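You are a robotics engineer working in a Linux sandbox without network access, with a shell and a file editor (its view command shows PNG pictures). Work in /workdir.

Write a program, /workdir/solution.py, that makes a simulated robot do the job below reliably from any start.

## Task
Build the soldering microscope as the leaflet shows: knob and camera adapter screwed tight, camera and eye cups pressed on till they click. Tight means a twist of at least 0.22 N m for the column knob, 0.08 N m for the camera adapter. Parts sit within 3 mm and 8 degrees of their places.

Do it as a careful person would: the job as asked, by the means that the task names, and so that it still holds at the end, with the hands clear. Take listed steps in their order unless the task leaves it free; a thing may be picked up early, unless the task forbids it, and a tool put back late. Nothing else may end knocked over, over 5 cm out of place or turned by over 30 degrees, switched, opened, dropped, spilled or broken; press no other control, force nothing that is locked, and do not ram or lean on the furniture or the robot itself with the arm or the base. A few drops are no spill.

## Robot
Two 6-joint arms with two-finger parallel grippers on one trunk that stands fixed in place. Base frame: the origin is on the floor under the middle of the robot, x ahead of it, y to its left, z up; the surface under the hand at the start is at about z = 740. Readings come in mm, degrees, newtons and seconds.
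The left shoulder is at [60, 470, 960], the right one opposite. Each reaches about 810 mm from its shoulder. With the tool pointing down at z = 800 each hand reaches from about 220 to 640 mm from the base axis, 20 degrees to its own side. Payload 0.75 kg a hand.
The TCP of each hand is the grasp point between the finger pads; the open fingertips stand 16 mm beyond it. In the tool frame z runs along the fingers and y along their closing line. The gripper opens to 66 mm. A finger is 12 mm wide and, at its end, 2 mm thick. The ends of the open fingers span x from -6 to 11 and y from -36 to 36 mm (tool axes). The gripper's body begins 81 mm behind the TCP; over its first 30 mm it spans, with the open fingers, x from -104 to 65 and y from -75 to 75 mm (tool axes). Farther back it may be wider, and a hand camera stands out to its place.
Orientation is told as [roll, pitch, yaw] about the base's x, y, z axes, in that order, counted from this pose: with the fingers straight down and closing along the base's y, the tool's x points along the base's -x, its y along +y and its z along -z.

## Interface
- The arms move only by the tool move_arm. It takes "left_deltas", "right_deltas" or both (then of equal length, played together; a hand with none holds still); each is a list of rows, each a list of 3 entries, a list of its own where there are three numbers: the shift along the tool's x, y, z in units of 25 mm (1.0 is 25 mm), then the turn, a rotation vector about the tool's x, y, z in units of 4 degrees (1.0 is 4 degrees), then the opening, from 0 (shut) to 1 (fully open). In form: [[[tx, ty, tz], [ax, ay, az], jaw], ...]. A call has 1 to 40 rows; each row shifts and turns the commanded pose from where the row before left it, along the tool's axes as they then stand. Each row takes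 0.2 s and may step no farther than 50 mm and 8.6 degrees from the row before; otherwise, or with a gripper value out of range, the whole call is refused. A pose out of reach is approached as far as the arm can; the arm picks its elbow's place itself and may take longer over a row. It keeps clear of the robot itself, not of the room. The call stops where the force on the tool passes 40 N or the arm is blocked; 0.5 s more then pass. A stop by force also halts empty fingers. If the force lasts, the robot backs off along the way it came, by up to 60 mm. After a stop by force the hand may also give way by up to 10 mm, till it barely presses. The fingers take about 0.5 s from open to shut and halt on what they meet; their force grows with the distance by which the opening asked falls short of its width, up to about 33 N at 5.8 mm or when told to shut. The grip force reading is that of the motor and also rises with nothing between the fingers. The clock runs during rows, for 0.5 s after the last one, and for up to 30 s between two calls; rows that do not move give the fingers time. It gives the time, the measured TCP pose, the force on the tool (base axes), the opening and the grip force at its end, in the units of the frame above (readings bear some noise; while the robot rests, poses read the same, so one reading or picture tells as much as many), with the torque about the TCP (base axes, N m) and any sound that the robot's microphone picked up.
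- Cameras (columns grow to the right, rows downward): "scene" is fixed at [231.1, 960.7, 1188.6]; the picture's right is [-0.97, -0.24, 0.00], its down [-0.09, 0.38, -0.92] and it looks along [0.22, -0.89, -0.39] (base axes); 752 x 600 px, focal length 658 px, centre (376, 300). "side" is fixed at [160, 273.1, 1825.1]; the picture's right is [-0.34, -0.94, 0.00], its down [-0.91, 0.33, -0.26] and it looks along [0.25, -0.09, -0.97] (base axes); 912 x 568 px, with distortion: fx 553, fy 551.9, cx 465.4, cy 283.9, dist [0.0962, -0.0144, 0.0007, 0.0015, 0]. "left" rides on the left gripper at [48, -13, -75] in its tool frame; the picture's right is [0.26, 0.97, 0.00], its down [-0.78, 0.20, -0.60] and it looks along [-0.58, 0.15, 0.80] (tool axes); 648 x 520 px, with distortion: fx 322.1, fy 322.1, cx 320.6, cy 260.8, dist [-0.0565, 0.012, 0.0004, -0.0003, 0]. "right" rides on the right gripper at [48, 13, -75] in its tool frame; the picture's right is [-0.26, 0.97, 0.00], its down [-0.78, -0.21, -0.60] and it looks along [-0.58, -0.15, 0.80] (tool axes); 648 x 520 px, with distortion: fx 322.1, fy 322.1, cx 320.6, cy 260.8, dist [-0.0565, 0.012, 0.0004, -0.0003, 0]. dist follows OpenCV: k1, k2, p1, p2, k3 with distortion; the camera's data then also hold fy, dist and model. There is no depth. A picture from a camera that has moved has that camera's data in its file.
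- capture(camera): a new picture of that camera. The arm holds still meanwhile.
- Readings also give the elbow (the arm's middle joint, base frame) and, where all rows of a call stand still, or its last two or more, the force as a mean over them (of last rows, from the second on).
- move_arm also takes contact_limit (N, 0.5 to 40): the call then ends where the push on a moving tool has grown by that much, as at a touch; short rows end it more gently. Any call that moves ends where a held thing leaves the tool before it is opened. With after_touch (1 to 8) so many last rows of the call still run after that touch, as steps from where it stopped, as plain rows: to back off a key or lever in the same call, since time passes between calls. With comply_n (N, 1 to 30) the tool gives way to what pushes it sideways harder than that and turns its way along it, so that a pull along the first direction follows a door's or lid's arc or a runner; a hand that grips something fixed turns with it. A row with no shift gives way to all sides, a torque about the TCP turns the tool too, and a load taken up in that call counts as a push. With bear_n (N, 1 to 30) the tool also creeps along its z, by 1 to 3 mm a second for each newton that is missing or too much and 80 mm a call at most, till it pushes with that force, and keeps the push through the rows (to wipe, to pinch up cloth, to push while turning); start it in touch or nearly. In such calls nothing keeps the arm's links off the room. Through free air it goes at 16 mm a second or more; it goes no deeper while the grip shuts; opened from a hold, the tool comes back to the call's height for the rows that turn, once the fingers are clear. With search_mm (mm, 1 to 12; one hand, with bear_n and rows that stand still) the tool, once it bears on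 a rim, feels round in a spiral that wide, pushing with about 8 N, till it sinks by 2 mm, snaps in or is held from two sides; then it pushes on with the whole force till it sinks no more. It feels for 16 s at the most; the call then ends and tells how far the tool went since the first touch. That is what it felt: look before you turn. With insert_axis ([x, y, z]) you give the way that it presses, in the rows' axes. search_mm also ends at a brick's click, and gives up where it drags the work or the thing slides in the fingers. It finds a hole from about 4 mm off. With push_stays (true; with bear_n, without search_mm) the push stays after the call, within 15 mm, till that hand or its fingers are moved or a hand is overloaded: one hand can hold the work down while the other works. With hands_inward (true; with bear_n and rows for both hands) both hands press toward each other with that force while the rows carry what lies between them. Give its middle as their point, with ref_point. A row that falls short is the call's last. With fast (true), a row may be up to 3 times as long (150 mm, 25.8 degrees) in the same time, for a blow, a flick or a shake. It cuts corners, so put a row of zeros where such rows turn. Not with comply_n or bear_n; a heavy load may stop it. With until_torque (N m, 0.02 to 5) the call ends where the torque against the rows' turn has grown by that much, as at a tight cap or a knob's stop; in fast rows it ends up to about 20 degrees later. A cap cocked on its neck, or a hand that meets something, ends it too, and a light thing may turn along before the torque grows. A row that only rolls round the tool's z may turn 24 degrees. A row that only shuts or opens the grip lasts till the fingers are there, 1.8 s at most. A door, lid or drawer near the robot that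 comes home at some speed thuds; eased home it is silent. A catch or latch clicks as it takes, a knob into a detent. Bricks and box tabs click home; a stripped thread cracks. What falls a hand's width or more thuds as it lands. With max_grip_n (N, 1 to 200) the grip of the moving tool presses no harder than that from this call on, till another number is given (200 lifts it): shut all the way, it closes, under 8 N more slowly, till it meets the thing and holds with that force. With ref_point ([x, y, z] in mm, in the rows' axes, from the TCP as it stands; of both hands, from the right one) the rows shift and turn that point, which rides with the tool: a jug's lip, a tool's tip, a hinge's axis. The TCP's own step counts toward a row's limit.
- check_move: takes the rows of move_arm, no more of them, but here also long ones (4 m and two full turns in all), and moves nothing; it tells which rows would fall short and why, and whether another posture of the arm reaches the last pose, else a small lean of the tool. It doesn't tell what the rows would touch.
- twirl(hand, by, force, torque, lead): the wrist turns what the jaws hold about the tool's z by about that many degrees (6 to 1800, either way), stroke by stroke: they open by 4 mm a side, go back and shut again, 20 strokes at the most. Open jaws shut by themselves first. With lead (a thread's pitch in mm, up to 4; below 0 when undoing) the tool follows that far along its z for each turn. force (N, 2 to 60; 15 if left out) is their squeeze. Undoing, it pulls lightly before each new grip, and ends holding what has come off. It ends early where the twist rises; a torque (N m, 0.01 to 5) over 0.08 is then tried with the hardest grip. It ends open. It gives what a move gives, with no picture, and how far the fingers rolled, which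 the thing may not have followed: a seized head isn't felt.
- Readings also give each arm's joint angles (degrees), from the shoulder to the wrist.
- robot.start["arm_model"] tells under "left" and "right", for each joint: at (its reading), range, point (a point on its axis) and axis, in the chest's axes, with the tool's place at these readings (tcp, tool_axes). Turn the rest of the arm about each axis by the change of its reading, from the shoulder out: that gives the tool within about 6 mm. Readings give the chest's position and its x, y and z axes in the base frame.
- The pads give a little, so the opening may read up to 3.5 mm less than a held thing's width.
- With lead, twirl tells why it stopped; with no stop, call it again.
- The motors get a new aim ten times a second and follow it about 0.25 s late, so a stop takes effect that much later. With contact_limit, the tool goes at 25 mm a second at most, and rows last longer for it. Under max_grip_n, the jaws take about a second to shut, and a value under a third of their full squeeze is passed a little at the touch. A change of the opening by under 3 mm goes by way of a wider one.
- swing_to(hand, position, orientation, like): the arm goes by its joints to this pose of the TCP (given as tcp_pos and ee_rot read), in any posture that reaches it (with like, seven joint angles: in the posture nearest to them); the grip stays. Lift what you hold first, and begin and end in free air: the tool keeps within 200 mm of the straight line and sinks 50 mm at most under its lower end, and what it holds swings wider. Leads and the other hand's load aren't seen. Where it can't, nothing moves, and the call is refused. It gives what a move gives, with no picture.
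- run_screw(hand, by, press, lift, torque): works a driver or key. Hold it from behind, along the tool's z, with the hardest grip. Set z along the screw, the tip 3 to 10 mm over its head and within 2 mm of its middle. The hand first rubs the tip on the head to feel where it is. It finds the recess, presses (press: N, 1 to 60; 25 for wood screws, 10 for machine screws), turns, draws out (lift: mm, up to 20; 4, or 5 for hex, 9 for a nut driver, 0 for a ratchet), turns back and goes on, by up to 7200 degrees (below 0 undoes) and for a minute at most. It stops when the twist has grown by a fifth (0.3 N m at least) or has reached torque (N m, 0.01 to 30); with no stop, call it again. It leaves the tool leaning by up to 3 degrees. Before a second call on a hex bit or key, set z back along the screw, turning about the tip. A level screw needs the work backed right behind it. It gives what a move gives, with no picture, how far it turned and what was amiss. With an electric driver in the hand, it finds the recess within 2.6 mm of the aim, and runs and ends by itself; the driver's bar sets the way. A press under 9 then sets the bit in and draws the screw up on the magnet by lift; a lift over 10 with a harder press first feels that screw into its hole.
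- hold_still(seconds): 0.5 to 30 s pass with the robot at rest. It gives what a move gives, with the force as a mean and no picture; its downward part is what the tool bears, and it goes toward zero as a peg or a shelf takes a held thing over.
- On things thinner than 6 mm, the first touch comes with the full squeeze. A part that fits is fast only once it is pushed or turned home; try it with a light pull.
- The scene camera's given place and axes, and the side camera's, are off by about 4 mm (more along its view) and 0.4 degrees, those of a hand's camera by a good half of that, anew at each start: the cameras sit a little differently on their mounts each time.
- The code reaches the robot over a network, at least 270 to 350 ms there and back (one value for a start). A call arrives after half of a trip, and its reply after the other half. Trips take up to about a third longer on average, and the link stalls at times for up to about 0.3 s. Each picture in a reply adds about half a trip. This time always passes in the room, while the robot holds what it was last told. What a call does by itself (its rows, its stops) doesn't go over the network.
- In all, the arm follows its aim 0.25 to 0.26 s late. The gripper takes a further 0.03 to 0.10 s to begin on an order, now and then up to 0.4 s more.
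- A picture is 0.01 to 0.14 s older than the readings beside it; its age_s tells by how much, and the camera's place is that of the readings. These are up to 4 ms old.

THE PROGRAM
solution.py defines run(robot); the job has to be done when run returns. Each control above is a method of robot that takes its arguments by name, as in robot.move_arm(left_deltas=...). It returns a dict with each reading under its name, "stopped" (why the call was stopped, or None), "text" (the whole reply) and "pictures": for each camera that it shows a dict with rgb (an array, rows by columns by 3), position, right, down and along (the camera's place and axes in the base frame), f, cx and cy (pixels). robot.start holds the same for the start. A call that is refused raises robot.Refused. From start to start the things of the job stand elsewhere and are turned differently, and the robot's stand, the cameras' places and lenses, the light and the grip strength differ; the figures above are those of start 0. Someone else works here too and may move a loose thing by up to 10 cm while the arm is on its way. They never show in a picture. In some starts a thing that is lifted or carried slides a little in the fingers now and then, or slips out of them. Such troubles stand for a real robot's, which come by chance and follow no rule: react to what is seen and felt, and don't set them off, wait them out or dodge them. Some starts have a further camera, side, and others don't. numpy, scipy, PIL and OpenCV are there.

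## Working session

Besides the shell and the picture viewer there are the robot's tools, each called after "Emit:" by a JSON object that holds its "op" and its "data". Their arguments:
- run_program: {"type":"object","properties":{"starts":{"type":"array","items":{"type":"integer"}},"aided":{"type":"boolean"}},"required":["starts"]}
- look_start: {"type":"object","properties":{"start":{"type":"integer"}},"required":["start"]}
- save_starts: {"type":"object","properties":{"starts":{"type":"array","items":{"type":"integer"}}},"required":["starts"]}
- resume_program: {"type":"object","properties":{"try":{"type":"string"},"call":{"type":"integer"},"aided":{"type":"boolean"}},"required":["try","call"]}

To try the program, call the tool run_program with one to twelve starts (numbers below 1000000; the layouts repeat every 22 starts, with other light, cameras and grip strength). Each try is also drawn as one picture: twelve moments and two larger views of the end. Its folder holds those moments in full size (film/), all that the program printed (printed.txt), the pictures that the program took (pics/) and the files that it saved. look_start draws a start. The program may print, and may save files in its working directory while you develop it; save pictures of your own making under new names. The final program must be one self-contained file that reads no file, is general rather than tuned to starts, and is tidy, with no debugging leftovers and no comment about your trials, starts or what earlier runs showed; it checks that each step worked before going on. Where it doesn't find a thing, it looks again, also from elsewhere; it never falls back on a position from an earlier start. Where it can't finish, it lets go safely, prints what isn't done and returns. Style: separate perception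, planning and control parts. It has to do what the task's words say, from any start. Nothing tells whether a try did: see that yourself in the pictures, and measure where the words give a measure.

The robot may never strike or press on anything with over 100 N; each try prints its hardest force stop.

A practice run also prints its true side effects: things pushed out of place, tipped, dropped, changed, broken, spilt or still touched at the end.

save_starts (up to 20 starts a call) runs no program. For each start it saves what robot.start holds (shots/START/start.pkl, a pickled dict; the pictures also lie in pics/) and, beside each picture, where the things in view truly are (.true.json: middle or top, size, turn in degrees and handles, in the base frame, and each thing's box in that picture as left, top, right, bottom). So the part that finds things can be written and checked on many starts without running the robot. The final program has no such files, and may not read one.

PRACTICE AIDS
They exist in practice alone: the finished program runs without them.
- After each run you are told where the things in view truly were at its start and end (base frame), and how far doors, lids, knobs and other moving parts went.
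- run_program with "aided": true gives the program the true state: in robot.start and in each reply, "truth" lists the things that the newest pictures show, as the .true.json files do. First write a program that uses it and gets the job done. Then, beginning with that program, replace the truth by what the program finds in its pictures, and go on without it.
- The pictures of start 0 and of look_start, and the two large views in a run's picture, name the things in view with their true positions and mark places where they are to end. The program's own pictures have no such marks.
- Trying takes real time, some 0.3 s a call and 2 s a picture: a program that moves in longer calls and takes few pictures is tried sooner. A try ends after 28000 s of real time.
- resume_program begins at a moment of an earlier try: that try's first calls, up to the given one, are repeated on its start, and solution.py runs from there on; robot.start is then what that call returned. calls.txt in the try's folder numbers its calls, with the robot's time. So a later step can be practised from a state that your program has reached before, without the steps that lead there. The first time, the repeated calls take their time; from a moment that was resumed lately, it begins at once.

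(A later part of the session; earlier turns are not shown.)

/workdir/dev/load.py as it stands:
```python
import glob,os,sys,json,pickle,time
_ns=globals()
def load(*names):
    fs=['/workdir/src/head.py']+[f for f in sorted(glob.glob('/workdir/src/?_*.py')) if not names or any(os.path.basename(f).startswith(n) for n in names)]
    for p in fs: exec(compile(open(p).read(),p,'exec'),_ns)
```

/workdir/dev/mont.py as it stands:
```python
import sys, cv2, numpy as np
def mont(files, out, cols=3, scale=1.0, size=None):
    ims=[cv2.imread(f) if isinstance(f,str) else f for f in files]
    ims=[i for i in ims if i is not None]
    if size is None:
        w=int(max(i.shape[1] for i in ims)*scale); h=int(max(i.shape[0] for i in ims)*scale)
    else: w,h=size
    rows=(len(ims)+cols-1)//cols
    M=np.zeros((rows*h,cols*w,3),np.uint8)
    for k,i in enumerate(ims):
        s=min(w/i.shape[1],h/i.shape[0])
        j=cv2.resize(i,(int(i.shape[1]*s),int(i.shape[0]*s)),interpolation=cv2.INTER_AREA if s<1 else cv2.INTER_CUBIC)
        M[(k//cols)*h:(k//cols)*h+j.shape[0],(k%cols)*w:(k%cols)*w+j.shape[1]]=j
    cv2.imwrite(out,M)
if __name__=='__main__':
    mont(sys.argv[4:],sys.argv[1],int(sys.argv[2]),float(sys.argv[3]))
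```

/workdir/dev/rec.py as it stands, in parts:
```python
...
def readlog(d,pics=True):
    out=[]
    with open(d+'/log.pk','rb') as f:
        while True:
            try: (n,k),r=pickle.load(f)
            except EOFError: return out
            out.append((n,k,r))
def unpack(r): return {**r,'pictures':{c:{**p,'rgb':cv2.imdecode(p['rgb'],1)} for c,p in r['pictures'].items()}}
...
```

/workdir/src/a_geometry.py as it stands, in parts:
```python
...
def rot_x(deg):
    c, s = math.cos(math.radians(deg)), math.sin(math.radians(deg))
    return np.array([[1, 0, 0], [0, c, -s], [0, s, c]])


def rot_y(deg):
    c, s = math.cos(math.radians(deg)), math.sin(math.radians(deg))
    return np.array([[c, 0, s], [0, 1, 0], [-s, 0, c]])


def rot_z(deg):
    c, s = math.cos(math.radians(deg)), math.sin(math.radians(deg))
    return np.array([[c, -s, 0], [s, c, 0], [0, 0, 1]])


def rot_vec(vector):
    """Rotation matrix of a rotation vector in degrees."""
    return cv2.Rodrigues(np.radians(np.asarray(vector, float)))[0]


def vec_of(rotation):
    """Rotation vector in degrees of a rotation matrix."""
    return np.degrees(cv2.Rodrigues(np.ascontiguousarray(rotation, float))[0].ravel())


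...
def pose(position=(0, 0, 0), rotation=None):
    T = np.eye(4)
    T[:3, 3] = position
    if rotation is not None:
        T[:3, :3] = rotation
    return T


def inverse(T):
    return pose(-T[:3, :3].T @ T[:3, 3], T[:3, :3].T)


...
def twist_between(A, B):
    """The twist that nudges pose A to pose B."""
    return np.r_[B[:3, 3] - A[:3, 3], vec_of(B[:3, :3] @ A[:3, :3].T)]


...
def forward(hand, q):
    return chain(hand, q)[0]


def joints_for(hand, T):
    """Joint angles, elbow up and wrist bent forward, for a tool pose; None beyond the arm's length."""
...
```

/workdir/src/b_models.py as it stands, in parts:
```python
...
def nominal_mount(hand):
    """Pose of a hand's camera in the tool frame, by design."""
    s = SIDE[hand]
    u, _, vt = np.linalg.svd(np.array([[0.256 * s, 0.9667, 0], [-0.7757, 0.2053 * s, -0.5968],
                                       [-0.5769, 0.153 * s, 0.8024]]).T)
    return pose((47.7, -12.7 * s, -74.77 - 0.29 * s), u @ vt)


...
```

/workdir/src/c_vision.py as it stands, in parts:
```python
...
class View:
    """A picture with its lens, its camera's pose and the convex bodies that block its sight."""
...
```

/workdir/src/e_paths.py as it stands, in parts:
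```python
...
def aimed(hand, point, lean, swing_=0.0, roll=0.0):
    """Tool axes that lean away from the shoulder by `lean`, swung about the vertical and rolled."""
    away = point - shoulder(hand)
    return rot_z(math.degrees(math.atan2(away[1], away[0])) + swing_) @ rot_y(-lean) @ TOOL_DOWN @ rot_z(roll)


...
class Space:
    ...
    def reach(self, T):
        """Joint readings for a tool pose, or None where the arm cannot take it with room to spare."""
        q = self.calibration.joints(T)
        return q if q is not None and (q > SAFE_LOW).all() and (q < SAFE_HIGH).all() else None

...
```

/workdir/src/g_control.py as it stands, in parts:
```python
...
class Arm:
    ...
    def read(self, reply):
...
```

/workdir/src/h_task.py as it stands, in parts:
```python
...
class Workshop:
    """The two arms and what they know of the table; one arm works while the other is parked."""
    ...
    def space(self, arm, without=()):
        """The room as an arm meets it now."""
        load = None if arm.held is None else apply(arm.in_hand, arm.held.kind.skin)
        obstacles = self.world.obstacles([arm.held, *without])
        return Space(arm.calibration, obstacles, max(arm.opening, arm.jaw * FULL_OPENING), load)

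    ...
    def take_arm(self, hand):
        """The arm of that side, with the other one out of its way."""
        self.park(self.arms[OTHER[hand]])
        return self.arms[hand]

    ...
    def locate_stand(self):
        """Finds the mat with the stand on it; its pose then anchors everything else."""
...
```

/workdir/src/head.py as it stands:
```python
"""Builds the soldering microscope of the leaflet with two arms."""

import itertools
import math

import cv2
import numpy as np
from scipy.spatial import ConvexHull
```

```bash
cd /workdir; cat runs/008_start0/out.txt; head -4 runs/008_start13/out.txt; du -sh runs/008_start0; df -h /workdir | tail -1; python3 dev/mont.py view/a.png 6 0.42 $(ls runs/008_start13/pics/*.png | tail -n +5)
```

```text
[504.11  40.06 740.  ] -0.11535486391681009
28 [1, 1, 1, 1, 1, 1, 1, 1, 1, 1, 0, 1, 1, 1, 1, 1, 0, 1, 1, 1, 1, 0, 1, 0, 1, 0, 0, 1] real 145.61509943008423 calls 129.16495561599731 cpu 18.168018687
left [-3.46 -6.24 -2.8   0.32 -0.25  1.52 -0.43 -0.24 -4.86 -1.83 -2.56  0.24  0.6   0.    0.26 -0.12 -0.14 -0.03 -0.08 -0.03  0.    0.11 -0.64 -0.05 -0.02 -0.03  0.05]
right [ 2.25  0.22 -0.37  0.01 -0.19 -0.44 -0.03 -0.1   1.07  0.54 -7.68  0.03  0.36 -0.2  -0.22 -0.12  0.24 -0.07  0.1  -0.04 -0.03  0.03 -0.05 -0.04 -0.02  0.04 -0.06]
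go [  1.32   2.49 -10.19   1.13   0.52   0.61]
 glide [ 1.17 -0.9   2.23 -0.12 -0.12 -0.05]
  fix [-0.45 -0.03 -0.13  0.1   0.23 -0.2 ] [0.25 0.6  0.48 0.29 0.14 0.36]
  fix [ 0.64  1.26 -0.48  0.39 -0.2  -0.  ] [0.25 0.61 0.48 0.29 0.14 0.36]
  fix [-0.49 -1.59  0.15 -0.34  0.07 -0.22] [0.25 0.61 0.48 0.15 0.14 0.25]
  fix [-1.37  1.55 -2.56  0.04  0.37 -0.17] [0.21 0.61 0.36 0.29 0.19 0.4 ]
  fix [ 0.3   1.19  0.96  0.39 -0.13  0.42] [0.19 0.63 0.33 0.29 0.19 0.4 ]
 down [ 0.23 -3.49  3.18 -0.59 -0.23 -0.52]
go [-1.77 -0.25 -2.67  0.15  0.32  0.05]
 glide [ 1.11  0.88  2.65 -0.26 -0.1  -0.21]
  fix [ 0.53  1.29 -2.03  0.26  0.08  0.39] [0.19 0.63 0.41 0.1  0.09 0.18]
  fix [ 0.2  -0.29  0.1   0.03 -0.29  0.24] [0.19 0.63 0.42 0.3  0.07 0.42]
 down [ 0.1  -1.47  1.09  0.02 -0.12 -0.2 ]
go [-3.16 -0.76 -1.1  -0.31  0.3  -0.66]
 glide [ 1.3  -0.22  0.91  0.14  0.04  0.24]
  fix [ 0.41 -0.28 -2.25 -0.06  0.03 -0.02] [0.19 0.67 0.64 0.23 0.2  0.38]
  fix [ 1.49  1.23  2.42  0.45 -0.39 -0.03] [0.19 0.67 0.54 0.1  0.1  0.38]
  fix [-0.53  0.57 -0.42  0.15  0.05  0.01] [0.19 0.68 0.51 0.13 0.12 0.38]
  fix [ 0.47 -1.14  0.73 -0.38 -0.06  0.05] [0.19 0.68 0.47 0.13 0.12 0.38]
  fix [-1.86  2.12 -0.32  0.3   0.2   0.07] [0.19 0.59 0.35 0.1  0.07 0.38]
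 down [ 0.82 -1.08  2.03 -0.4  -0.18  0.32]
go [-0.68 -0.95  0.98 -0.06 -0.07  0.01]
 glide [ 0.32 -0.14 -0.19 -0.06  0.11 -0.31]
  fix [ 0.17  1.43 -0.88 -0.09 -0.3   0.19] [0.21 0.56 0.35 0.1  0.07 0.25]
  fix [-0.54  0.69 -0.99  0.05  0.06  0.36] [0.21 0.57 0.41 0.23 0.11 0.25]
  fix [-0.14 -0.28  0.38 -0.12  0.2   0.13] [0.21 0.57 0.41 0.23 0.11 0.25]
  fix [ 0.28  0.18  0.33  0.17  0.03 -0.04] [0.21 0.57 0.46 0.18 0.18 0.25]
  fix [-0.42 -0.13  0.15  0.03  0.25 -0.1 ] [0.21 0.58 0.46 0.11 0.18 0.25]
 down [ 0.76 -1.1   0.08 -0.11 -0.13 -0.28]
go [  0.06  -4.26 -13.35  -2.     0.33   0.08]
 glide [ 1.34  1.4   1.48 -0.03 -0.55  0.04]
  fix [-2.69  0.47 -2.75  0.09  0.51  0.29] [0.27 0.61 0.48 0.2  0.16 0.36]
  fix [ 0.4  -0.27  1.49 -0.14 -0.11 -0.15] [0.27 0.61 0.43 0.1  0.16 0.19]
  fix [ 1.74  0.5   0.68  0.06 -0.33 -0.36] [0.27 0.58 0.49 0.3  0.1  0.44]
  fix [-0.21 -0.15 -0.68 -0.2   0.39 -0.17] [0.27 0.61 0.49 0.3  0.07 0.44]
  fix [-1.41  1.09 -0.24  0.11  0.39  0.54] [0.27 0.61 0.49 0.3  0.16 0.44]
 down [ 2.47 -1.61  0.91  0.27 -0.68 -0.67]
go [ 1.13 -0.31  0.68  0.08  0.25  0.03]
 glide [-0.35  0.3   0.34  0.26 -0.01  0.25]
  fix [-0.78  0.41  0.63 -0.23  0.25  0.26] [0.27 0.65 0.41 0.11 0.07 0.22]
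  fix [ 0.95 -0.95  0.77 -0.11 -0.15 -0.7 ] [0.29 0.63 0.41 0.11 0.07 0.22]
  fix [ 0.17 -0.34 -0.8   0.02 -0.19 -0.23] [0.29 0.64 0.41 0.11 0.18 0.34]
  fix [-1.26  0.42 -0.05  0.02  0.18  0.49] [0.29 0.64 0.42 0.11 0.18 0.34]
  fix [ 1.08  1.06  1.59  0.28 -0.5  -0.03] [0.28 0.64 0.42 0.1  0.07 0.33]
 down [ 0.75 -0.39 -0.92  0.03 -0.08  0.31]
go [-0.31 -1.44 -0.52 -0.48  0.33 -0.29]
 glide [ 1.26 -0.15  0.26 -0.04 -0.11 -0.32]
  fix [-0.54  0.29 -1.    0.04  0.05  0.22] [0.23 0.65 0.4  0.1  0.07 0.18]
  fix [ 0.15  0.58  0.48 -0.03  0.01  0.06] [0.23 0.65 0.36 0.1  0.07 0.19]
  fix [ 0.18  0.45  0.28  0.25 -0.29  0.01] [0.23 0.65 0.31 0.1  0.07 0.19]
  fix [-0.55 -0.01 -0.3  -0.02 -0.12  0.38] [0.23 0.67 0.36 0.1  0.12 0.19]
  fix [-1.07 -0.22 -0.72 -0.26  0.34 -0.14] [0.21 0.67 0.36 0.1  0.12 0.19]
 down [ 0.69  1.68  2.12  0.48 -0.14 -0.23]
go [-0.07 -1.54 -0.68 -0.11  0.09  0.06]
 glide [ 0.36  0.62 -0.41 -0.18 -0.31 -0.27]
  fix [-1.08  1.21 -0.77  0.11  0.3   0.25] [0.22 0.69 0.41 0.1  0.07 0.18]
  fix [ 0.5  -0.51  0.91 -0.14 -0.07  0.1 ] [0.22 0.69 0.41 0.17 0.07 0.31]
  fix [-0.18 -1.45 -3.18 -0.3   0.19 -0.21] [0.22 0.66 0.41 0.17 0.07 0.31]
  fix [ 0.23  1.8   1.82  0.3  -0.17  0.48] [0.22 0.67 0.35 0.1  0.07 0.18]
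  fix [ 1.36  1.03  2.97  0.13 -0.6  -0.21] [0.22 0.67 0.43 0.1  0.07 0.18]
 down [-1.43 -0.14 -0.32  0.26  0.25  0.05]
[('move_arm', 2.0), ('move_arm', 1.3), ('move_arm', 1.5), ('move_arm', 1.4), ('move_arm', 1.3), ('move_arm', 2.1), ('move_arm', 1.8), ('move_arm', 2.8), ('move_arm', 1.5), ('move_arm', 1.4), ('move_arm', 1.3), ('move_arm', 1.3), ('move_arm', 1.7), ('move_arm', 2.8), ('move_arm', 2.7), ('move_arm', 2.3), ('move_arm', 1.9), ('move_arm', 1.5), ('move_arm', 1.5), ('move_arm', 1.8), ('move_arm', 1.5), ('move_arm', 2.7), ('move_arm', 2.2), ('move_arm', 3.3), ('move_arm', 1.5), ('move_arm', 1.5), ('move_arm', 1.8), ('move_arm', 1.3), ('move_arm', 1.6), ('move_arm', 2.0)]
[ 454.29 -109.76  740.  ] 0.017551634921701142
28 [1, 1, 1, 1, 1, 1, 1, 1, 1, 1, 1, 1, 1, 1, 1, 1, 1, 1, 1, 1, 1, 1, 1, 1, 0, 0, 0, 1] real 145.23519158363342 calls 127.46961236000061 cpu 19.27187308
left [-4.59 -1.69 -1.56 -0.18  0.21  0.5   0.04  0.08 -1.6  -1.53  2.06 -0.04 -0.41  0.06  0.22 -0.17  0.15 -0.   -0.11 -0.04  0.   -0.37  0.29  0.24  0.01 -0.07  0.04]
right [ 4.21  0.6  -0.66 -0.07 -0.04  0.09 -0.01 -0.12 -0.3   0.86 -2.18 -0.12  0.22 -0.1  -0.02 -0.04  0.06  0.01  0.02 -0.04 -0.01  0.   -0.26 -0.09 -0.05  0.01 -0.03]
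31M	runs/008_start0
/dev/vda        252G  1.9G   80G   3% /
```

View /workdir/view/a.png

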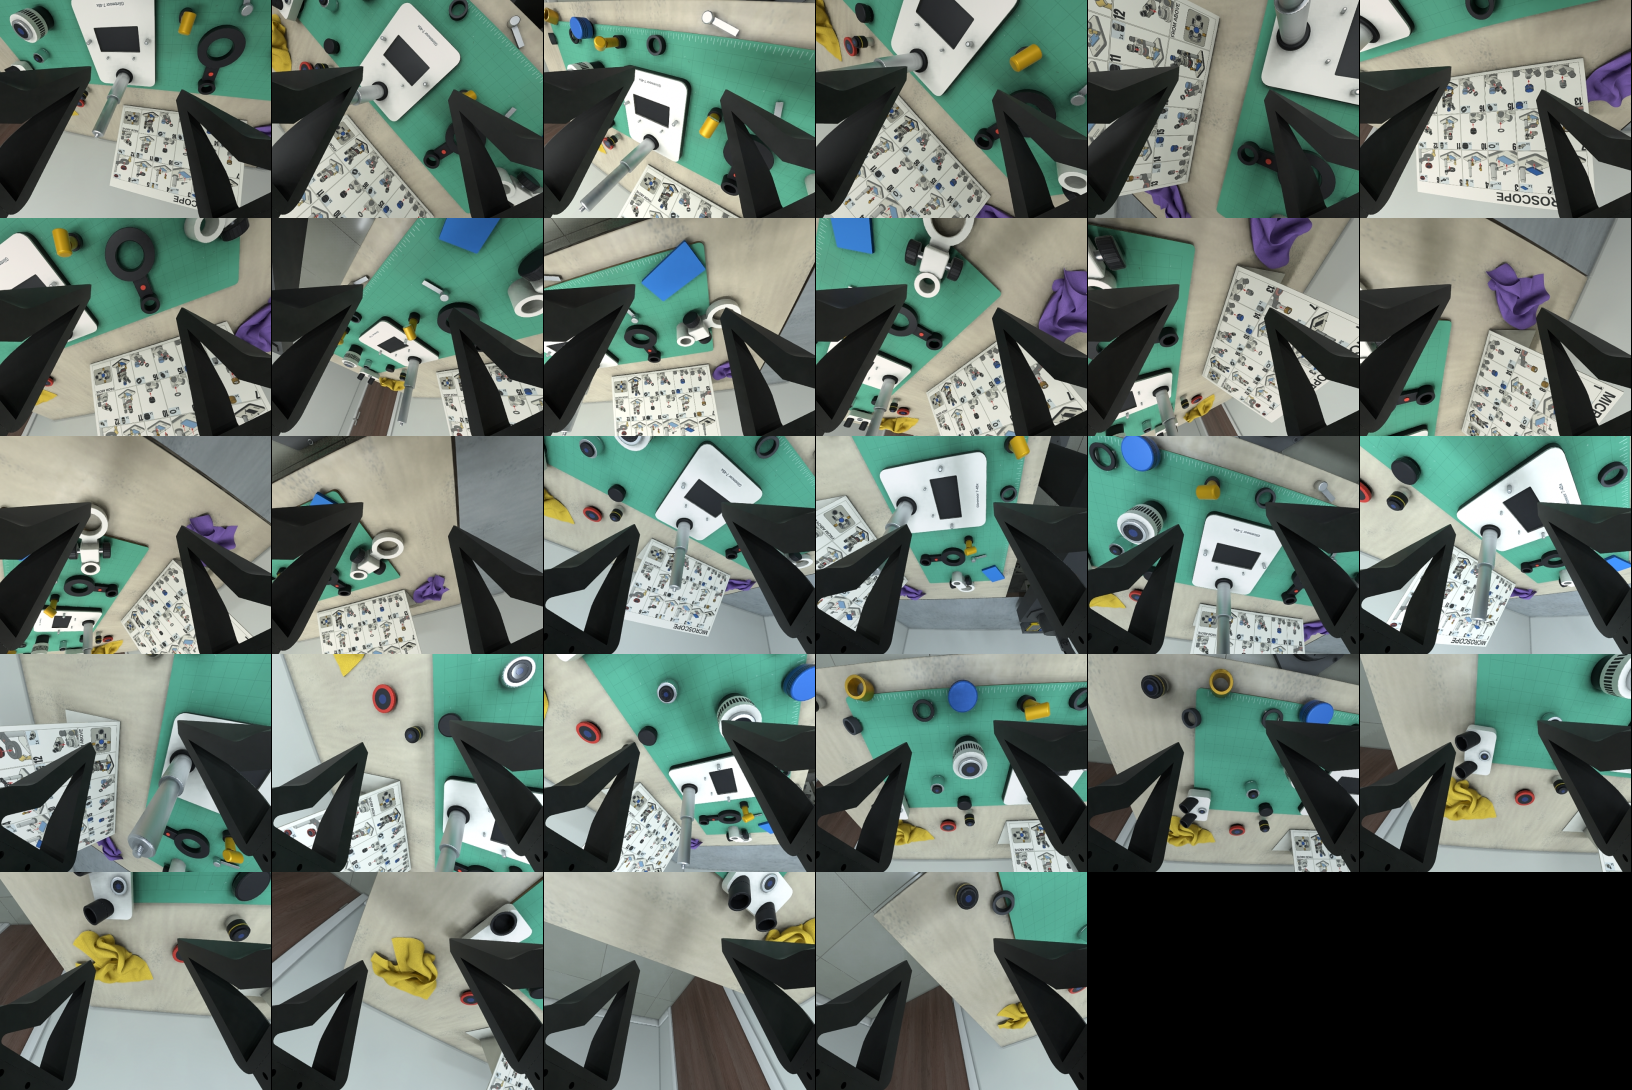

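```bash
cd /workdir; cat > dev/c.py <<'E'
import os; os.environ['OMP_NUM_THREADS']='1'; os.environ['OPENBLAS_NUM_THREADS']='1'
import sys; sys.path.insert(0,'/workdir/dev')
import load as L; L.load(); globals().update({k:v for k,v in L._ns.items() if not k.startswith('_')})
from rec import *
from mont import mont
cv2.setNumThreads(1)
np.set_printoptions(precision=2,suppress=True,linewidth=200)
def TT(r,h):
    a,b,c=r[h+'_ee_rot']; return pose(r[h+'_tcp_pos'],rot_z(c)@rot_y(b)@rot_x(a)@TOOL_DOWN)
def fmt(a,w=6,p=2): return ''.join(f'{x:{w}.{p}f}' for x in a)
E
cat > dev/k2.py <<'E'
from c import *
Lg=readlog(sys.argv[1]); h=sys.argv[2]
idx=[i for i,l in enumerate(Lg) if l[0]=='move_arm' and h+'_deltas' in l[1]]
last=max(i for i,l in enumerate(Lg) if l[0]=='capture')
C=TT(Lg[0][2],h); qp=cp=None
for i in idx:
    n,k,r=Lg[i]
    for t,a,j in k[h+'_deltas']: C=C@pose(np.array(t)*25,rot_vec(np.array(a)*4))
    q=joints_for(h,TT(r,h)); c=joints_for(h,C)
    if i>last and c is not None and cp is not None: print(f'{len(k[h+"_deltas"]):2d} dc',fmt(c-cp),' dq',fmt(q-qp),' s',fmt(c-q),'F',fmt(r[h+'_wrist_force'],5,1))
    qp,cp=q,c
E
python3 dev/k2.py runs/008_start0 right
```

```text
21 dc -11.65-29.09 -7.99 18.21 50.36 85.69  dq -12.74-28.35 -7.51 17.87 50.24 85.01  s   1.05 -0.98 -1.40 -1.45  0.29  1.18 F   0.6 -0.4 -2.9
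22 dc  68.88 25.11 11.63  6.74-63.49 -4.66  dq  69.60 23.70 10.15  5.94-62.81 -3.64  s   0.33  0.43  0.09 -0.65 -0.39  0.17 F  -0.2  0.0  2.4
 7 dc  -0.08  0.86  1.96  2.91 -4.42 -2.06  dq   0.17  0.98  1.64  2.17 -4.59 -1.62  s   0.08  0.31  0.41  0.10 -0.22 -0.28 F   0.7 -0.3  2.2
 4 dc  -0.40 -1.33  0.35  0.83  0.45 -0.52  dq  -0.06 -0.08  0.74  1.99  0.10 -1.46  s  -0.25 -0.94  0.03 -1.06  0.13  0.66 F   4.9  6.2 -1.1
 4 dc  -0.06 -0.04 -1.35 -1.57  0.09  1.66  dq  -0.02 -0.14 -0.58 -1.89  0.35  1.64  s  -0.29 -0.84 -0.74 -0.74 -0.13  0.67 F   0.1  0.5 -3.6
 4 dc  -0.05  1.33  1.03  0.92 -0.58 -1.07  dq   0.01  0.22 -0.03 -0.22 -0.52  0.31  s  -0.36  0.26  0.32  0.40 -0.18 -0.71 F  -0.9 -0.3  1.6
 4 dc  -0.06 -1.29  0.23  0.95  0.44 -1.02  dq  -0.05 -0.02 -0.01  0.71  0.74 -0.53  s  -0.37 -1.01  0.55  0.64 -0.49 -1.19 F   4.1  5.2 -0.3
 4 dc   0.11 -0.11  0.22  0.25 -0.63 -0.50  dq  -0.07 -0.04  0.09  1.67 -0.13 -1.95  s  -0.20 -1.08  0.68 -0.78 -1.00  0.26 F   3.3  4.8 -0.8
 9 dc   0.28  2.09  1.20 -1.32 -2.34  1.56  dq  -0.01  0.65  1.67 -1.86 -3.35  1.88  s   0.10  0.36  0.21 -0.24  0.01 -0.06 F   1.0 -0.3  2.2
 7 dc  -6.78 -6.45 -6.39  1.04 11.05 -1.80  dq  -6.54 -5.06 -5.70  1.27 11.13 -1.86  s  -0.14 -1.03 -0.48 -0.47 -0.06 -0.00 F  -0.3  1.0 -3.5
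 9 dc   0.72  2.53  4.40  0.90 -5.08 -1.22  dq   0.14  1.14  3.58  1.83 -4.90 -2.18  s   0.45  0.37  0.34 -1.40 -0.24  0.96 F   1.4  0.1  2.4
 4 dc   0.10  0.07 -1.10 -1.06  0.48  1.25  dq   0.12  0.09 -0.45 -0.82  0.81  0.75  s   0.42  0.34 -0.31 -1.64 -0.56  1.45 F  -5.1 -4.1 -1.3
 4 dc  -0.55 -1.34  1.15  0.01 -0.82  0.20  dq   0.08 -0.11  0.30 -1.48 -0.76  1.88  s  -0.21 -0.89  0.54 -0.15 -0.62 -0.23 F   4.9  5.4  0.0
 4 dc  -0.12  1.36 -0.00  1.43  0.25 -2.17  dq  -0.05  0.05  0.30  1.01 -0.36 -1.25  s  -0.28  0.42  0.24  0.28 -0.01 -1.15 F   0.7  1.5  2.8
 4 dc  -0.06  0.03 -1.09  0.43  0.46 -0.47  dq  -0.11 -0.02 -0.25  1.32  0.71 -1.55  s  -0.23  0.46 -0.61 -0.61 -0.27 -0.07 F  -4.8 -3.2 -0.3
 4 dc   0.64  0.05 -0.02 -1.16 -0.62  1.78  dq   0.11  0.05 -0.09 -1.01 -0.77  1.12  s   0.30  0.47 -0.55 -0.76 -0.12  0.59 F  -2.9 -2.0  0.2
10 dc  -0.63  0.77  2.22  1.17 -1.53 -1.65  dq  -0.26  0.88  1.45  1.83 -1.67 -2.20  s  -0.07  0.35  0.23 -1.42  0.01  1.13 F   0.6  0.7  2.7
 7 dc   2.46  9.87 -7.83-11.16 -4.30 15.42  dq   2.10  9.82 -7.15-11.75 -3.70 15.98  s   0.29  0.41 -0.46 -0.84 -0.59  0.57 F  -4.9 -5.0  0.8
 9 dc  -0.40  2.15  2.73  1.60 -4.61 -1.87  dq  -0.00  2.20  1.80  0.46 -4.62 -0.46  s  -0.11  0.35  0.47  0.30 -0.59 -0.84 F   1.4  1.2  2.1
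 4 dc   0.01 -1.39  0.22  1.06  0.02 -1.18  dq  -0.02 -0.04  0.31  1.72 -0.17 -1.94  s  -0.07 -1.00  0.38 -0.36 -0.40 -0.08 F   6.8  4.6 -1.2
 4 dc   0.27 -0.07 -0.91 -0.94  0.14  1.19  dq   0.04 -0.01 -0.31 -0.72  0.32  0.79  s   0.15 -1.05 -0.22 -0.59 -0.58  0.33 F   0.4 -1.2 -2.6
 4 dc  -0.37 -0.04  0.89  0.05 -0.31 -0.08  dq  -0.00 -0.07  0.38  0.07 -0.72 -0.05  s  -0.21 -1.02  0.29 -0.61 -0.17  0.30 F   5.5  4.8 -0.8
 4 dc  -0.03  1.33 -0.81  0.04  0.68 -0.05  dq  -0.07 -0.03  0.00  0.73  0.36 -1.07  s  -0.17  0.34 -0.52 -1.30  0.15  1.31 F  -1.2 -3.1 -0.5
 4 dc   0.51  0.06 -0.19 -0.79  0.19  1.13  dq   0.15  0.04 -0.24 -1.33  0.66  1.86  s   0.19  0.36 -0.47 -0.76 -0.31  0.58 F  -4.8 -5.2  0.0
 9 dc  -0.44  1.12  1.49  1.08 -2.54 -1.45  dq  -0.01  1.10  0.58  0.81 -2.52 -0.62  s  -0.24  0.38  0.43 -0.49 -0.33 -0.25 F  -0.1  1.4  2.5
 8 dc   5.10-15.48  2.80-18.16  8.57 22.94  dq   4.41-14.21  2.87-17.33  8.45 21.59  s   0.45 -0.88  0.37 -1.32 -0.22  1.10 F   5.2  5.6  0.1
 9 dc   0.12  3.13  2.42 -3.44 -4.27  3.78  dq   0.40  1.92  2.40 -5.04 -4.14  5.37  s   0.17  0.32  0.39  0.28 -0.34 -0.49 F   0.5  0.2  2.4
 4 dc  -0.65 -1.49  0.08  2.13  0.03 -2.47  dq  -0.19 -0.07  0.03  2.87 -0.03 -2.72  s  -0.28 -1.09  0.44 -0.46 -0.28 -0.24 F   3.4  6.4 -0.8
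 4 dc  -0.04 -0.09  0.05 -1.28 -0.00  1.31  dq  -0.13 -0.15 -0.07 -0.77  0.19  0.39  s  -0.19 -1.03  0.56 -0.97 -0.48  0.68 F   4.7  4.7  0.7
 4 dc   0.52  1.45  0.11 -0.33 -0.19  0.56  dq   0.07  0.17  0.43 -0.85 -0.21  1.15  s   0.26  0.24  0.24 -0.45 -0.45  0.09 F  -1.9 -1.4  1.3
 4 dc   0.04 -1.45 -1.11  0.95  0.01 -1.27  dq  -0.03 -0.09 -0.55  1.70 -0.24 -1.96  s   0.32 -1.12 -0.32 -1.20 -0.19  0.79 F   0.4 -0.6 -3.9
 4 dc   0.05 -0.02  0.94 -1.35  0.27  1.72  dq   0.20 -0.03 -0.07 -2.70  0.22  2.81  s   0.17 -1.11  0.70  0.15 -0.15 -0.30 F   5.6  5.1 -0.2
10 dc  -0.51  2.24  1.48 -0.26 -2.07  0.45  dq  -0.14  0.72  1.80  0.45 -2.14  0.04  s  -0.19  0.40  0.37 -0.56 -0.08  0.11 F   0.8  0.2  2.6
```

```bash
cd /workdir; cat > dev/k2.py <<'E'
from c import *
Lg=readlog(sys.argv[1]); h=sys.argv[2]
idx=[i for i,l in enumerate(Lg) if l[0]=='move_arm' and h+'_deltas' in l[1]]
last=max(i for i,l in enumerate(Lg) if l[0]=='capture')
C=TT(Lg[0][2],h); qp=cp=None
for i in idx:
    n,k,r=Lg[i]
    for t,a,j in k[h+'_deltas']: C=C@pose(np.array(t)*25,rot_vec(np.array(a)*4))
    q=np.delete(r[h+'_joint angles'],2); c=joints_for(h,C)
    if i>last and c is not None and cp is not None: print(f'{len(k[h+"_deltas"]):2d} dc',fmt(c-cp),' dq',fmt(q-qp,6,1),' s',fmt(c-q),'read-fk',fmt(twist_between(forward(h,q),TT(r,h)),5,1))
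    qp,cp=q,c
for i in range(len(Lg)-1):
    if Lg[i+1][0]=='capture' and h in Lg[i+1][2]['pictures'] and i>last-12:
        r=Lg[i][2]; v=View(unpack(Lg[i+1][2])['pictures'][h]); T=v.pose@inverse(nominal_mount(h)); q=np.delete(r[h+'_joint angles'],2)
        print('pic-read',fmt(twist_between(TT(r,h),T)),'pic-fk',fmt(twist_between(forward(h,q),T)))
E
python3 dev/k2.py runs/008_start0 right | cut -c1-190 | tail -27
```

```text
 4 dc  -0.55 -1.34  1.15  0.01 -0.82  0.20  dq    0.0   0.0   0.2  -1.2  -0.6   1.6  s  -0.10 -1.01  0.69 -0.41 -0.76  0.05 read-fk  -0.7  0.1  0.3  0.0 -0.1 -0.0
 4 dc  -0.12  1.36 -0.00  1.43  0.25 -2.17  dq    0.0   0.0   0.4   0.9  -0.4  -1.2  s  -0.22  0.35  0.29  0.12 -0.11 -0.92 read-fk  -0.2  0.2  0.5  0.1 -0.1 -0.1
 4 dc  -0.06  0.03 -1.09  0.43  0.46 -0.47  dq    0.0   0.0  -0.3   1.1   0.7  -1.3  s  -0.28  0.38 -0.51 -0.55 -0.35 -0.10 read-fk   0.1 -0.5  0.3  0.1 -0.0 -0.1
 4 dc   0.64  0.05 -0.02 -1.16 -0.62  1.78  dq    0.0   0.1  -0.1  -0.9  -0.8   1.0  s   0.36  0.33 -0.43 -0.81 -0.18  0.69 read-fk  -0.7  0.1  0.6  0.1 -0.0 -0.0
10 dc  -0.63  0.77  2.22  1.17 -1.53 -1.65  dq   -0.2   0.8   1.5   1.6  -1.7  -1.9  s  -0.07  0.29  0.29 -1.24 -0.01  0.93 read-fk  -0.3  0.0  0.2  0.0 -0.0  0.1
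 7 dc   2.46  9.87 -7.83-11.16 -4.30 15.42  dq    2.1   9.8  -7.2 -11.4  -3.6  15.6  s   0.29  0.37 -0.34 -1.01 -0.71  0.75 read-fk  -0.0 -0.3 -0.1  0.0 -0.1 -0.1
 9 dc  -0.40  2.15  2.73  1.60 -4.61 -1.87  dq    0.0   2.2   1.8   0.4  -4.6  -0.4  s  -0.11  0.32  0.59  0.19 -0.72 -0.72 read-fk  -0.1 -0.2 -0.1  0.0 -0.0 -0.0
 4 dc   0.01 -1.39  0.22  1.06  0.02 -1.18  dq    0.0   0.0   0.3   1.5  -0.2  -1.7  s  -0.10 -1.07  0.51 -0.25 -0.51 -0.20 read-fk  -0.1 -0.3  0.1  0.1 -0.0 -0.0
 4 dc   0.27 -0.07 -0.91 -0.94  0.14  1.19  dq    0.0   0.0  -0.3  -0.5   0.3   0.5  s   0.17 -1.14 -0.10 -0.68 -0.66  0.50 read-fk  -0.3 -0.2  0.3  0.1 -0.0 -0.1
 4 dc  -0.37 -0.04  0.89  0.05 -0.31 -0.08  dq    0.0  -0.1   0.3   0.0  -0.6   0.1  s  -0.20 -1.08  0.50 -0.64 -0.37  0.32 read-fk  -0.4 -0.3 -0.3  0.0 -0.1  0.0
 4 dc  -0.03  1.33 -0.81  0.04  0.68 -0.05  dq   -0.1   0.0   0.1   0.7   0.3  -1.1  s  -0.13  0.26 -0.41 -1.29  0.01  1.37 read-fk  -0.4  0.3  0.5  0.1 -0.1 -0.0
 4 dc   0.51  0.06 -0.19 -0.79  0.19  1.13  dq    0.2   0.0  -0.2  -1.2   0.6   1.8  s   0.18  0.31 -0.41 -0.89 -0.40  0.70 read-fk   0.1 -0.2  0.2  0.0 -0.1 -0.0
 9 dc  -0.44  1.12  1.49  1.08 -2.54 -1.45  dq    0.0   1.1   0.6   0.7  -2.6  -0.6  s  -0.26  0.33  0.48 -0.51 -0.33 -0.15 read-fk   0.0 -0.3  0.2  0.0  0.0 -0.1
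 8 dc   5.10-15.48  2.80-18.16  8.57 22.94  dq    4.4 -14.1   2.7 -17.3   8.6  21.6  s   0.44 -1.04  0.58 -1.36 -0.37  1.19 read-fk  -0.4 -0.5  0.3  0.1 -0.0 -0.0
 9 dc   0.12  3.13  2.42 -3.44 -4.27  3.78  dq    0.4   1.9   2.4  -4.9  -4.1   5.3  s   0.17  0.18  0.60  0.10 -0.53 -0.33 read-fk  -0.3 -0.4  0.4  0.1 -0.1  0.0
 4 dc  -0.65 -1.49  0.08  2.13  0.03 -2.47  dq   -0.2  -0.1   0.1   2.6  -0.1  -2.5  s  -0.28 -1.21  0.58 -0.37 -0.40 -0.30 read-fk  -0.4 -0.1  0.4  0.1 -0.0  0.0
 4 dc  -0.04 -0.09  0.05 -1.28 -0.00  1.31  dq   -0.1  -0.2   0.0  -0.6   0.1   0.2  s  -0.22 -1.10  0.63 -1.05 -0.50  0.81 read-fk   0.1 -0.4  0.2  0.0  0.0 -0.1
 4 dc   0.52  1.45  0.11 -0.33 -0.19  0.56  dq    0.0   0.2   0.4  -0.6  -0.2   0.9  s   0.30  0.15  0.34 -0.78 -0.49  0.47 read-fk  -0.3 -0.2  0.3  0.0 -0.1 -0.1
 4 dc   0.04 -1.45 -1.11  0.95  0.01 -1.27  dq    0.0  -0.1  -0.6   1.5  -0.2  -1.7  s   0.33 -1.20 -0.16 -1.33 -0.27  0.91 read-fk  -0.3 -0.3 -0.2 -0.0 -0.0  0.0
 4 dc   0.05 -0.02  0.94 -1.35  0.27  1.72  dq    0.2  -0.1   0.0  -2.6   0.2   2.7  s   0.18 -1.12  0.78 -0.08 -0.21 -0.07 read-fk  -0.0 -0.2 -0.3 -0.0 -0.0 -0.0
10 dc  -0.51  2.24  1.48 -0.26 -2.07  0.45  dq   -0.1   0.8   1.7   0.4  -2.1   0.0  s  -0.23  0.32  0.55 -0.74 -0.18  0.38 read-fk  -0.1 -0.7 -0.2  0.1  0.0 -0.1
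pic-read   0.09 -0.13 -0.34  0.05  0.10 -0.08 pic-fk  -0.20  0.29  0.44  0.07  0.05 -0.07
pic-read   0.22  0.06 -0.07  0.06  0.09 -0.06 pic-fk  -0.03  0.31 -0.19  0.06  0.06 -0.09
pic-read   0.20  0.00 -0.19  0.07  0.10 -0.03 pic-fk  -0.05 -0.24 -0.25  0.00  0.02 -0.08
pic-read   0.30  0.00 -0.28  0.02  0.11 -0.00 pic-fk   0.12  0.01  0.01 -0.01 -0.00 -0.11
pic-read   0.03  0.03 -0.25  0.03  0.07 -0.02 pic-fk   0.06 -0.07  0.14  0.05 -0.05 -0.08
pic-read   0.17  0.63  0.08 -0.01  0.11 -0.04 pic-fk  -0.19  0.70  0.18  0.03  0.05  0.01
```

```bash
cd /workdir; cat > solution.py <<'E'
import sys; sys.path.insert(0,'/workdir/dev')
from c import *
def run(robot):
    rb=Rec(robot); f=open('out.txt','w'); P=lambda *a:print(*a,file=f,flush=True)
    w=Workshop(rb); w.locate_stand(); h='right'; arm=w.take_arm(h)
    p=np.array([470,-150,950.]); T=pose(p,aimed(h,p,40,10)); w.go(arm,w.space(arm).reach(T))
    def seq(name,steps,n=1,rest=0):
        P(name); q0=arm.q.copy(); C=forward(h,q0); 
        for t,a in steps:
            row=[(np.array(t)/25/n).tolist(),(np.array(a)/4/n).tolist(),1.]
            for _ in range(n): C=C@pose(np.array(row[0])*25,rot_vec(np.array(row[1])*4))
            r=rb.move_arm(right_deltas=[row]*n+[[[0,0,0],[0,0,0],1.]]*rest); arm.read(r)
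            P('  c',fmt(joints_for(h,C)-q0),' q',fmt(arm.q-q0),' F',fmt(arm.force,5,1))
    Z=(0,0,0)
    seq('zero4',[(Z,Z)]*3,4)
    seq('y1',[((0,8*s,0),Z) for s in(1,-1)*3])
    seq('y1 rest',[((0,8*s,0),Z) for s in(1,-1)*3],2,2)
    seq('rx',[(Z,(1*s,0,0)) for s in(1,-1)*3])
    seq('rx rest',[(Z,(1*s,0,0)) for s in(1,-1)*3],2,2)
    seq('rx mono',[(Z,(.1,0,0))]*10)
    seq('ry mono',[(Z,(0,.1,0))]*10)
E
```

```text
(no output)
```

Emit:
{"op": "run_program", "data": {"starts": [13]}}

```text
start 13: the program ran to its end; ended at 69 s after 49 calls; force stops 0; side effects: none; picture: runs/009_start13/film.png
truly, at the start (base frame, mm): blue stage plate middle [328.0, 231.0, 753.0], turned -63.0 degrees; stage clip middle [386.0, 118.0, 757.0], turned -75.0 degrees; stage clip middle [274.0, 4.0, 748.0], turned 161.0 degrees; yellow spot lamp middle [411.0, 32.0, 782.0], turned 166.0 degrees; yellow spot lamp middle [320.0, -199.0, 782.0], turned -65.0 degrees; ring light middle [510.0, 105.0, 761.0], turned -90.0 degrees; red guard lens middle [717.0, -356.0, 750.0], turned 169.0 degrees; brass spacer sleeve middle [280.0, -471.0, 757.0], turned 122.0 degrees; focus arm middle [457.0, 278.0, 771.0], turned -162.0 degrees; black column washer middle [322.0, -372.0, 758.0], turned -90.0 degrees; zoom body middle [401.0, -296.0, 788.0], turned -134.0 degrees; prism head middle [571.0, -502.0, 781.0], turned -2.0 degrees; eyepiece middle [643.0, -285.0, 764.0], turned 95.0 degrees; eyepiece middle [293.0, -568.0, 764.0], turned 4.0 degrees; column knob middle [576.0, -301.0, 761.0], turned -109.0 degrees; camera adapter middle [493.0, -366.0, 768.0], turned 2.0 degrees
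truly, at the end (base frame, mm): blue stage plate middle [328.0, 231.0, 753.0], turned -63.0 degrees; stage clip middle [386.0, 118.0, 757.0], turned -75.0 degrees; stage clip middle [274.0, 4.0, 748.0], turned 161.0 degrees; yellow spot lamp middle [411.0, 32.0, 782.0], turned 166.0 degrees; yellow spot lamp middle [320.0, -199.0, 782.0], turned -65.0 degrees; ring light middle [510.0, 105.0, 761.0], turned -90.0 degrees; red guard lens middle [717.0, -356.0, 750.0], turned 169.0 degrees; brass spacer sleeve middle [280.0, -471.0, 757.0], turned 122.0 degrees; focus arm middle [457.0, 278.0, 771.0], turned -162.0 degrees; black column washer middle [322.0, -372.0, 758.0], turned -90.0 degrees; zoom body middle [401.0, -296.0, 788.0], turned -134.0 degrees; prism head middle [571.0, -502.0, 781.0], turned -2.0 degrees; eyepiece middle [643.0, -285.0, 764.0], turned 95.0 degrees; eyepiece middle [293.0, -568.0, 764.0], turned 4.0 degrees; column knob middle [576.0, -301.0, 761.0], turned -109.0 degrees; camera adapter middle [493.0, -366.0, 768.0], turned 2.0 degrees
```

```bash
cd /workdir; cat runs/009_start13/out.txt
```

```text
zero4
  c  -0.00  0.00  0.00 -0.00  0.00  0.00  q  -0.01  0.04  0.01 -0.07  0.05  0.05  F  -0.5  0.2  1.7
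  c  -0.00  0.00  0.00 -0.00  0.00  0.00  q  -0.03  0.05  0.07  0.02 -0.02 -0.06  F  -0.1  0.4  1.6
  c  -0.00  0.00  0.00 -0.00  0.00  0.00  q  -0.11  0.06  0.14  0.17 -0.07 -0.27  F   0.0 -0.3  2.2
y1
  c   1.13 -0.31  0.44 -1.37 -0.48  2.09  q   0.65  0.01  0.32 -1.30 -0.57  1.87  F   3.8  1.1  1.7
  c   0.00  0.00  0.00  0.00 -0.00 -0.00  q   0.23  0.03  0.34 -0.46 -0.41  0.62  F  -2.5 -0.4  1.4
  c   1.13 -0.31  0.44 -1.37 -0.48  2.09  q   0.77  0.04  0.37 -1.40 -0.67  2.03  F   1.9 -0.1  1.3
  c   0.00  0.00  0.00  0.00 -0.00 -0.00  q   0.13  0.09  0.33 -0.52 -0.25  0.58  F  -3.9 -0.8  0.1
  c   1.13 -0.31  0.44 -1.37 -0.48  2.09  q   0.68  0.07  0.33 -1.39 -0.56  1.96  F   2.1  1.5  1.8
  c   0.00  0.00  0.00  0.00 -0.00 -0.00  q   0.15  0.06  0.40 -0.41 -0.38  0.49  F  -1.7 -0.9  0.6
y1 rest
  c   1.14 -0.30  0.43 -1.40 -0.47  2.13  q   0.49  0.05 -0.05 -0.90 -0.21  1.35  F   3.3  1.0  0.6
  c   0.00 -0.00  0.00  0.00  0.00 -0.00  q   0.00  0.01  0.02 -0.13  0.16  0.20  F  -3.0 -1.9  1.1
  c   1.14 -0.30  0.43 -1.40 -0.47  2.13  q   0.59  0.02 -0.02 -1.25 -0.07  1.75  F   1.5  0.7  1.0
  c   0.00 -0.00  0.00  0.00  0.00 -0.00  q   0.06  0.06  0.01 -0.18  0.11  0.28  F  -3.5 -1.2  0.8
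  c   1.14 -0.30  0.43 -1.40 -0.47  2.13  q   0.57  0.04 -0.01 -1.20 -0.09  1.68  F   1.1 -0.5  0.6
  c   0.00 -0.00  0.00  0.00  0.00 -0.00  q  -0.03  0.04  0.02  0.17  0.09 -0.19  F  -3.4 -0.5  0.6
rx
  c   0.50 -0.13  0.19 -2.70 -0.67  2.82  q   0.09  0.04 -0.11 -3.42 -0.46  3.49  F   1.0 -0.5  1.0
  c   0.00 -0.00  0.00  0.00 -0.00  0.00  q   0.14  0.03 -0.02 -0.81 -0.09  1.15  F  -4.2 -1.1  0.8
  c   0.50 -0.13  0.19 -2.70 -0.67  2.82  q   0.07  0.02  0.00 -2.72 -0.42  2.59  F  -0.7 -1.6  1.6
  c   0.00 -0.00  0.00  0.00 -0.00  0.00  q   0.11  0.04 -0.02 -0.93 -0.13  0.84  F  -2.2 -0.4 -0.1
  c   0.50 -0.13  0.19 -2.70 -0.67  2.82  q   0.11  0.08 -0.10 -2.66 -0.25  2.81  F  -0.8 -1.2 -0.2
  c   0.00 -0.00  0.00  0.00 -0.00  0.00  q   0.09  0.04 -0.07 -0.70  0.09  0.79  F  -3.3 -1.0  0.3
rx rest
  c   0.50 -0.13  0.19 -2.71 -0.66  2.83  q   0.00  0.02  0.05 -1.86 -0.60  1.75  F   1.1 -0.7  0.4
  c   0.00 -0.00 -0.00 -0.00  0.00  0.00  q  -0.01  0.02  0.01  0.11 -0.24 -0.27  F  -1.5  0.0  0.2
  c   0.50 -0.13  0.19 -2.71 -0.66  2.83  q  -0.06  0.08 -0.03 -2.29 -0.56  2.34  F   2.7  0.4  0.6
  c   0.00 -0.00 -0.00 -0.00  0.00  0.00  q  -0.01  0.06 -0.02 -0.45 -0.26  0.63  F  -2.2 -0.4  0.1
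  c   0.50 -0.13  0.19 -2.71 -0.66  2.83  q  -0.01  0.03  0.04 -2.21 -0.34  2.22  F  -1.1 -0.8  0.6
  c   0.00 -0.00 -0.00 -0.00  0.00  0.00  q  -0.02  0.05  0.05 -0.16 -0.15  0.27  F  -1.3 -0.4  0.5
rx mono
  c   0.05 -0.01  0.02 -0.27 -0.07  0.28  q   0.00  0.00  0.00  0.00  0.00  0.00  F  -1.7  0.1  0.0
  c   0.10 -0.03  0.04 -0.53 -0.14  0.56  q  -0.01  0.01 -0.02  0.01  0.01 -0.01  F  -1.6 -0.1  0.3
  c   0.15 -0.04  0.06 -0.80 -0.20  0.84  q  -0.01  0.01 -0.02  0.01  0.01 -0.01  F  -1.5 -0.9  0.0
  c   0.20 -0.05  0.08 -1.08 -0.27  1.12  q  -0.01  0.01 -0.02  0.01  0.01 -0.01  F  -1.7 -0.2  0.7
  c   0.25 -0.06  0.09 -1.35 -0.33  1.41  q  -0.02  0.04 -0.11 -0.13  0.16  0.12  F  -2.6  0.2  0.7
  c   0.30 -0.08  0.11 -1.62 -0.40  1.70  q  -0.02  0.02 -0.03 -0.69 -0.49  0.61  F   1.2  0.9  0.1
  c   0.35 -0.09  0.13 -1.90 -0.46  1.98  q  -0.02  0.05 -0.10 -1.00 -0.17  0.74  F  -0.8 -1.7  0.2
  c   0.40 -0.10  0.15 -2.17 -0.53  2.27  q   0.00  0.06 -0.09 -1.01 -0.20  0.77  F  -0.5  0.1  0.4
  c   0.45 -0.11  0.17 -2.45 -0.59  2.56  q   0.00  0.06 -0.09 -1.01 -0.20  0.77  F   0.0  0.3  0.4
  c   0.50 -0.12  0.19 -2.73 -0.65  2.86  q  -0.02  0.02 -0.06 -1.99 -0.73  1.80  F   3.5  1.6  0.8
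ry mono
  c   0.01  0.02 -0.08 -0.16  0.14  0.16  q   0.01  0.02 -0.04 -0.45  0.15  0.42  F   1.1 -0.8  0.0
  c   0.02  0.05 -0.17 -0.32  0.29  0.32  q   0.02  0.01  0.00 -0.45  0.12  0.43  F   0.8 -0.8 -0.5
  c   0.03  0.07 -0.25 -0.47  0.43  0.47  q   0.01  0.01  0.04 -0.41  0.08  0.38  F   0.1 -0.7 -0.5
  c   0.03  0.10 -0.34 -0.63  0.58  0.63  q   0.03 -0.00  0.08 -0.41  0.05  0.39  F   2.3  1.0 -0.2
  c   0.04  0.12 -0.42 -0.78  0.72  0.78  q   0.10  0.06 -0.01 -0.66  0.71  0.74  F  -2.2 -1.2 -0.8
  c   0.05  0.15 -0.50 -0.93  0.86  0.93  q   0.08  0.04 -0.15 -1.04  1.24  1.16  F  -3.8 -3.9 -0.5
  c   0.06  0.17 -0.59 -1.08  1.01  1.08  q   0.05  0.05 -0.26 -1.12  1.44  1.07  F  -3.4 -3.5 -0.4
  c   0.07  0.20 -0.67 -1.22  1.15  1.22  q   0.07  0.07 -0.32 -1.17  1.48  1.13  F  -3.8 -2.4 -0.8
  c   0.08  0.22 -0.76 -1.37  1.30  1.37  q   0.07  0.06 -0.28 -1.05  1.36  1.02  F  -3.5 -1.7  0.9
  c   0.09  0.25 -0.84 -1.51  1.44  1.51  q   0.10  0.07 -0.28 -1.08  1.34  1.07  F  -2.0 -2.3 -0.3
```

```bash
cd /workdir; cat > solution.py <<'E'
import sys; sys.path.insert(0,'/workdir/dev')
from c import *
def run(robot):
    rb=Rec(robot); f=open('out.txt','w'); P=lambda *a:print(*a,file=f,flush=True)
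    w=Workshop(rb); w.locate_stand(); h='right'; arm=w.take_arm(h)
    p=np.array([470,-150,950.]); T=pose(p,aimed(h,p,40,10)); w.go(arm,w.space(arm).reach(T))
    S={'c':arm.q.copy()}
    def do(dqs,rest=1):
        rows=[]
        for d in dqs:
            st=inverse(forward(h,S['c']))@forward(h,S['c']+d); S['c']=S['c']+d; rows.append([(st[:3,3]/25).tolist(),(vec_of(st[:3,:3])/4).tolist(),1.])
        arm.read(rb.move_arm(right_deltas=rows+[[[0,0,0],[0,0,0],1.]]*rest))
    E=np.eye(6)
    for j,st,n in((5,.06,14),(0,.02,14),(3,.08,12),(4,.05,12),(2,.03,12)):
        do([E[j]*.8]*3); q0=arm.q.copy(); out=[]
        for k in range(n): do([E[j]*st]); out.append(arm.q-q0)
        out=np.array(out); P('joint',j,st,fmt(out[:,j]),'| others',fmt(np.abs(np.delete(out,j,1)).max(0)))
    D=np.array([.5,-.13,.19,-2.7,-.67,2.82])
    for name,wg in(('roll',E[5]*.7),('j2',E[1]*.2),('roll',E[5]*.7),('j2',E[1]*.2)):
        do([D]*2); q0=arm.q.copy(); P(name)
        for k in range(4):
            if k%2==0: do([D*.2]); P('  step',fmt(arm.q-q0))
            do([-wg,wg]); P('  wigg',fmt(arm.q-q0))
        D=-D
E
```

```text
(no output)
```

Emit:
{"op": "run_program", "data": {"starts": [13]}}

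```text
start 13: the program ran to its end; ended at 137 s after 99 calls; force stops 0; side effects: none; picture: runs/010_start13/film.png
truly, at the start (base frame, mm): blue stage plate middle [328.0, 231.0, 753.0], turned -63.0 degrees; stage clip middle [386.0, 118.0, 757.0], turned -75.0 degrees; stage clip middle [274.0, 4.0, 748.0], turned 161.0 degrees; yellow spot lamp middle [411.0, 32.0, 782.0], turned 166.0 degrees; yellow spot lamp middle [320.0, -199.0, 782.0], turned -65.0 degrees; ring light middle [510.0, 105.0, 761.0], turned -90.0 degrees; red guard lens middle [717.0, -356.0, 750.0], turned 169.0 degrees; brass spacer sleeve middle [280.0, -471.0, 757.0], turned 122.0 degrees; focus arm middle [457.0, 278.0, 771.0], turned -162.0 degrees; black column washer middle [322.0, -372.0, 758.0], turned -90.0 degrees; zoom body middle [401.0, -296.0, 788.0], turned -134.0 degrees; prism head middle [571.0, -502.0, 781.0], turned -2.0 degrees; eyepiece middle [643.0, -285.0, 764.0], turned 95.0 degrees; eyepiece middle [293.0, -568.0, 764.0], turned 4.0 degrees; column knob middle [576.0, -301.0, 761.0], turned -109.0 degrees; camera adapter middle [493.0, -366.0, 768.0], turned 2.0 degrees
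truly, at the end (base frame, mm): blue stage plate middle [328.0, 231.0, 753.0], turned -63.0 degrees; stage clip middle [386.0, 118.0, 757.0], turned -75.0 degrees; stage clip middle [274.0, 4.0, 748.0], turned 161.0 degrees; yellow spot lamp middle [411.0, 32.0, 782.0], turned 166.0 degrees; yellow spot lamp middle [320.0, -199.0, 782.0], turned -65.0 degrees; ring light middle [510.0, 105.0, 761.0], turned -90.0 degrees; red guard lens middle [717.0, -356.0, 750.0], turned 169.0 degrees; brass spacer sleeve middle [280.0, -471.0, 757.0], turned 122.0 degrees; focus arm middle [457.0, 278.0, 771.0], turned -162.0 degrees; black column washer middle [322.0, -372.0, 758.0], turned -90.0 degrees; zoom body middle [401.0, -296.0, 788.0], turned -134.0 degrees; prism head middle [571.0, -502.0, 781.0], turned -2.0 degrees; eyepiece middle [643.0, -285.0, 764.0], turned 95.0 degrees; eyepiece middle [293.0, -568.0, 764.0], turned 4.0 degrees; column knob middle [576.0, -301.0, 761.0], turned -109.0 degrees; camera adapter middle [493.0, -366.0, 768.0], turned 2.0 degrees
```

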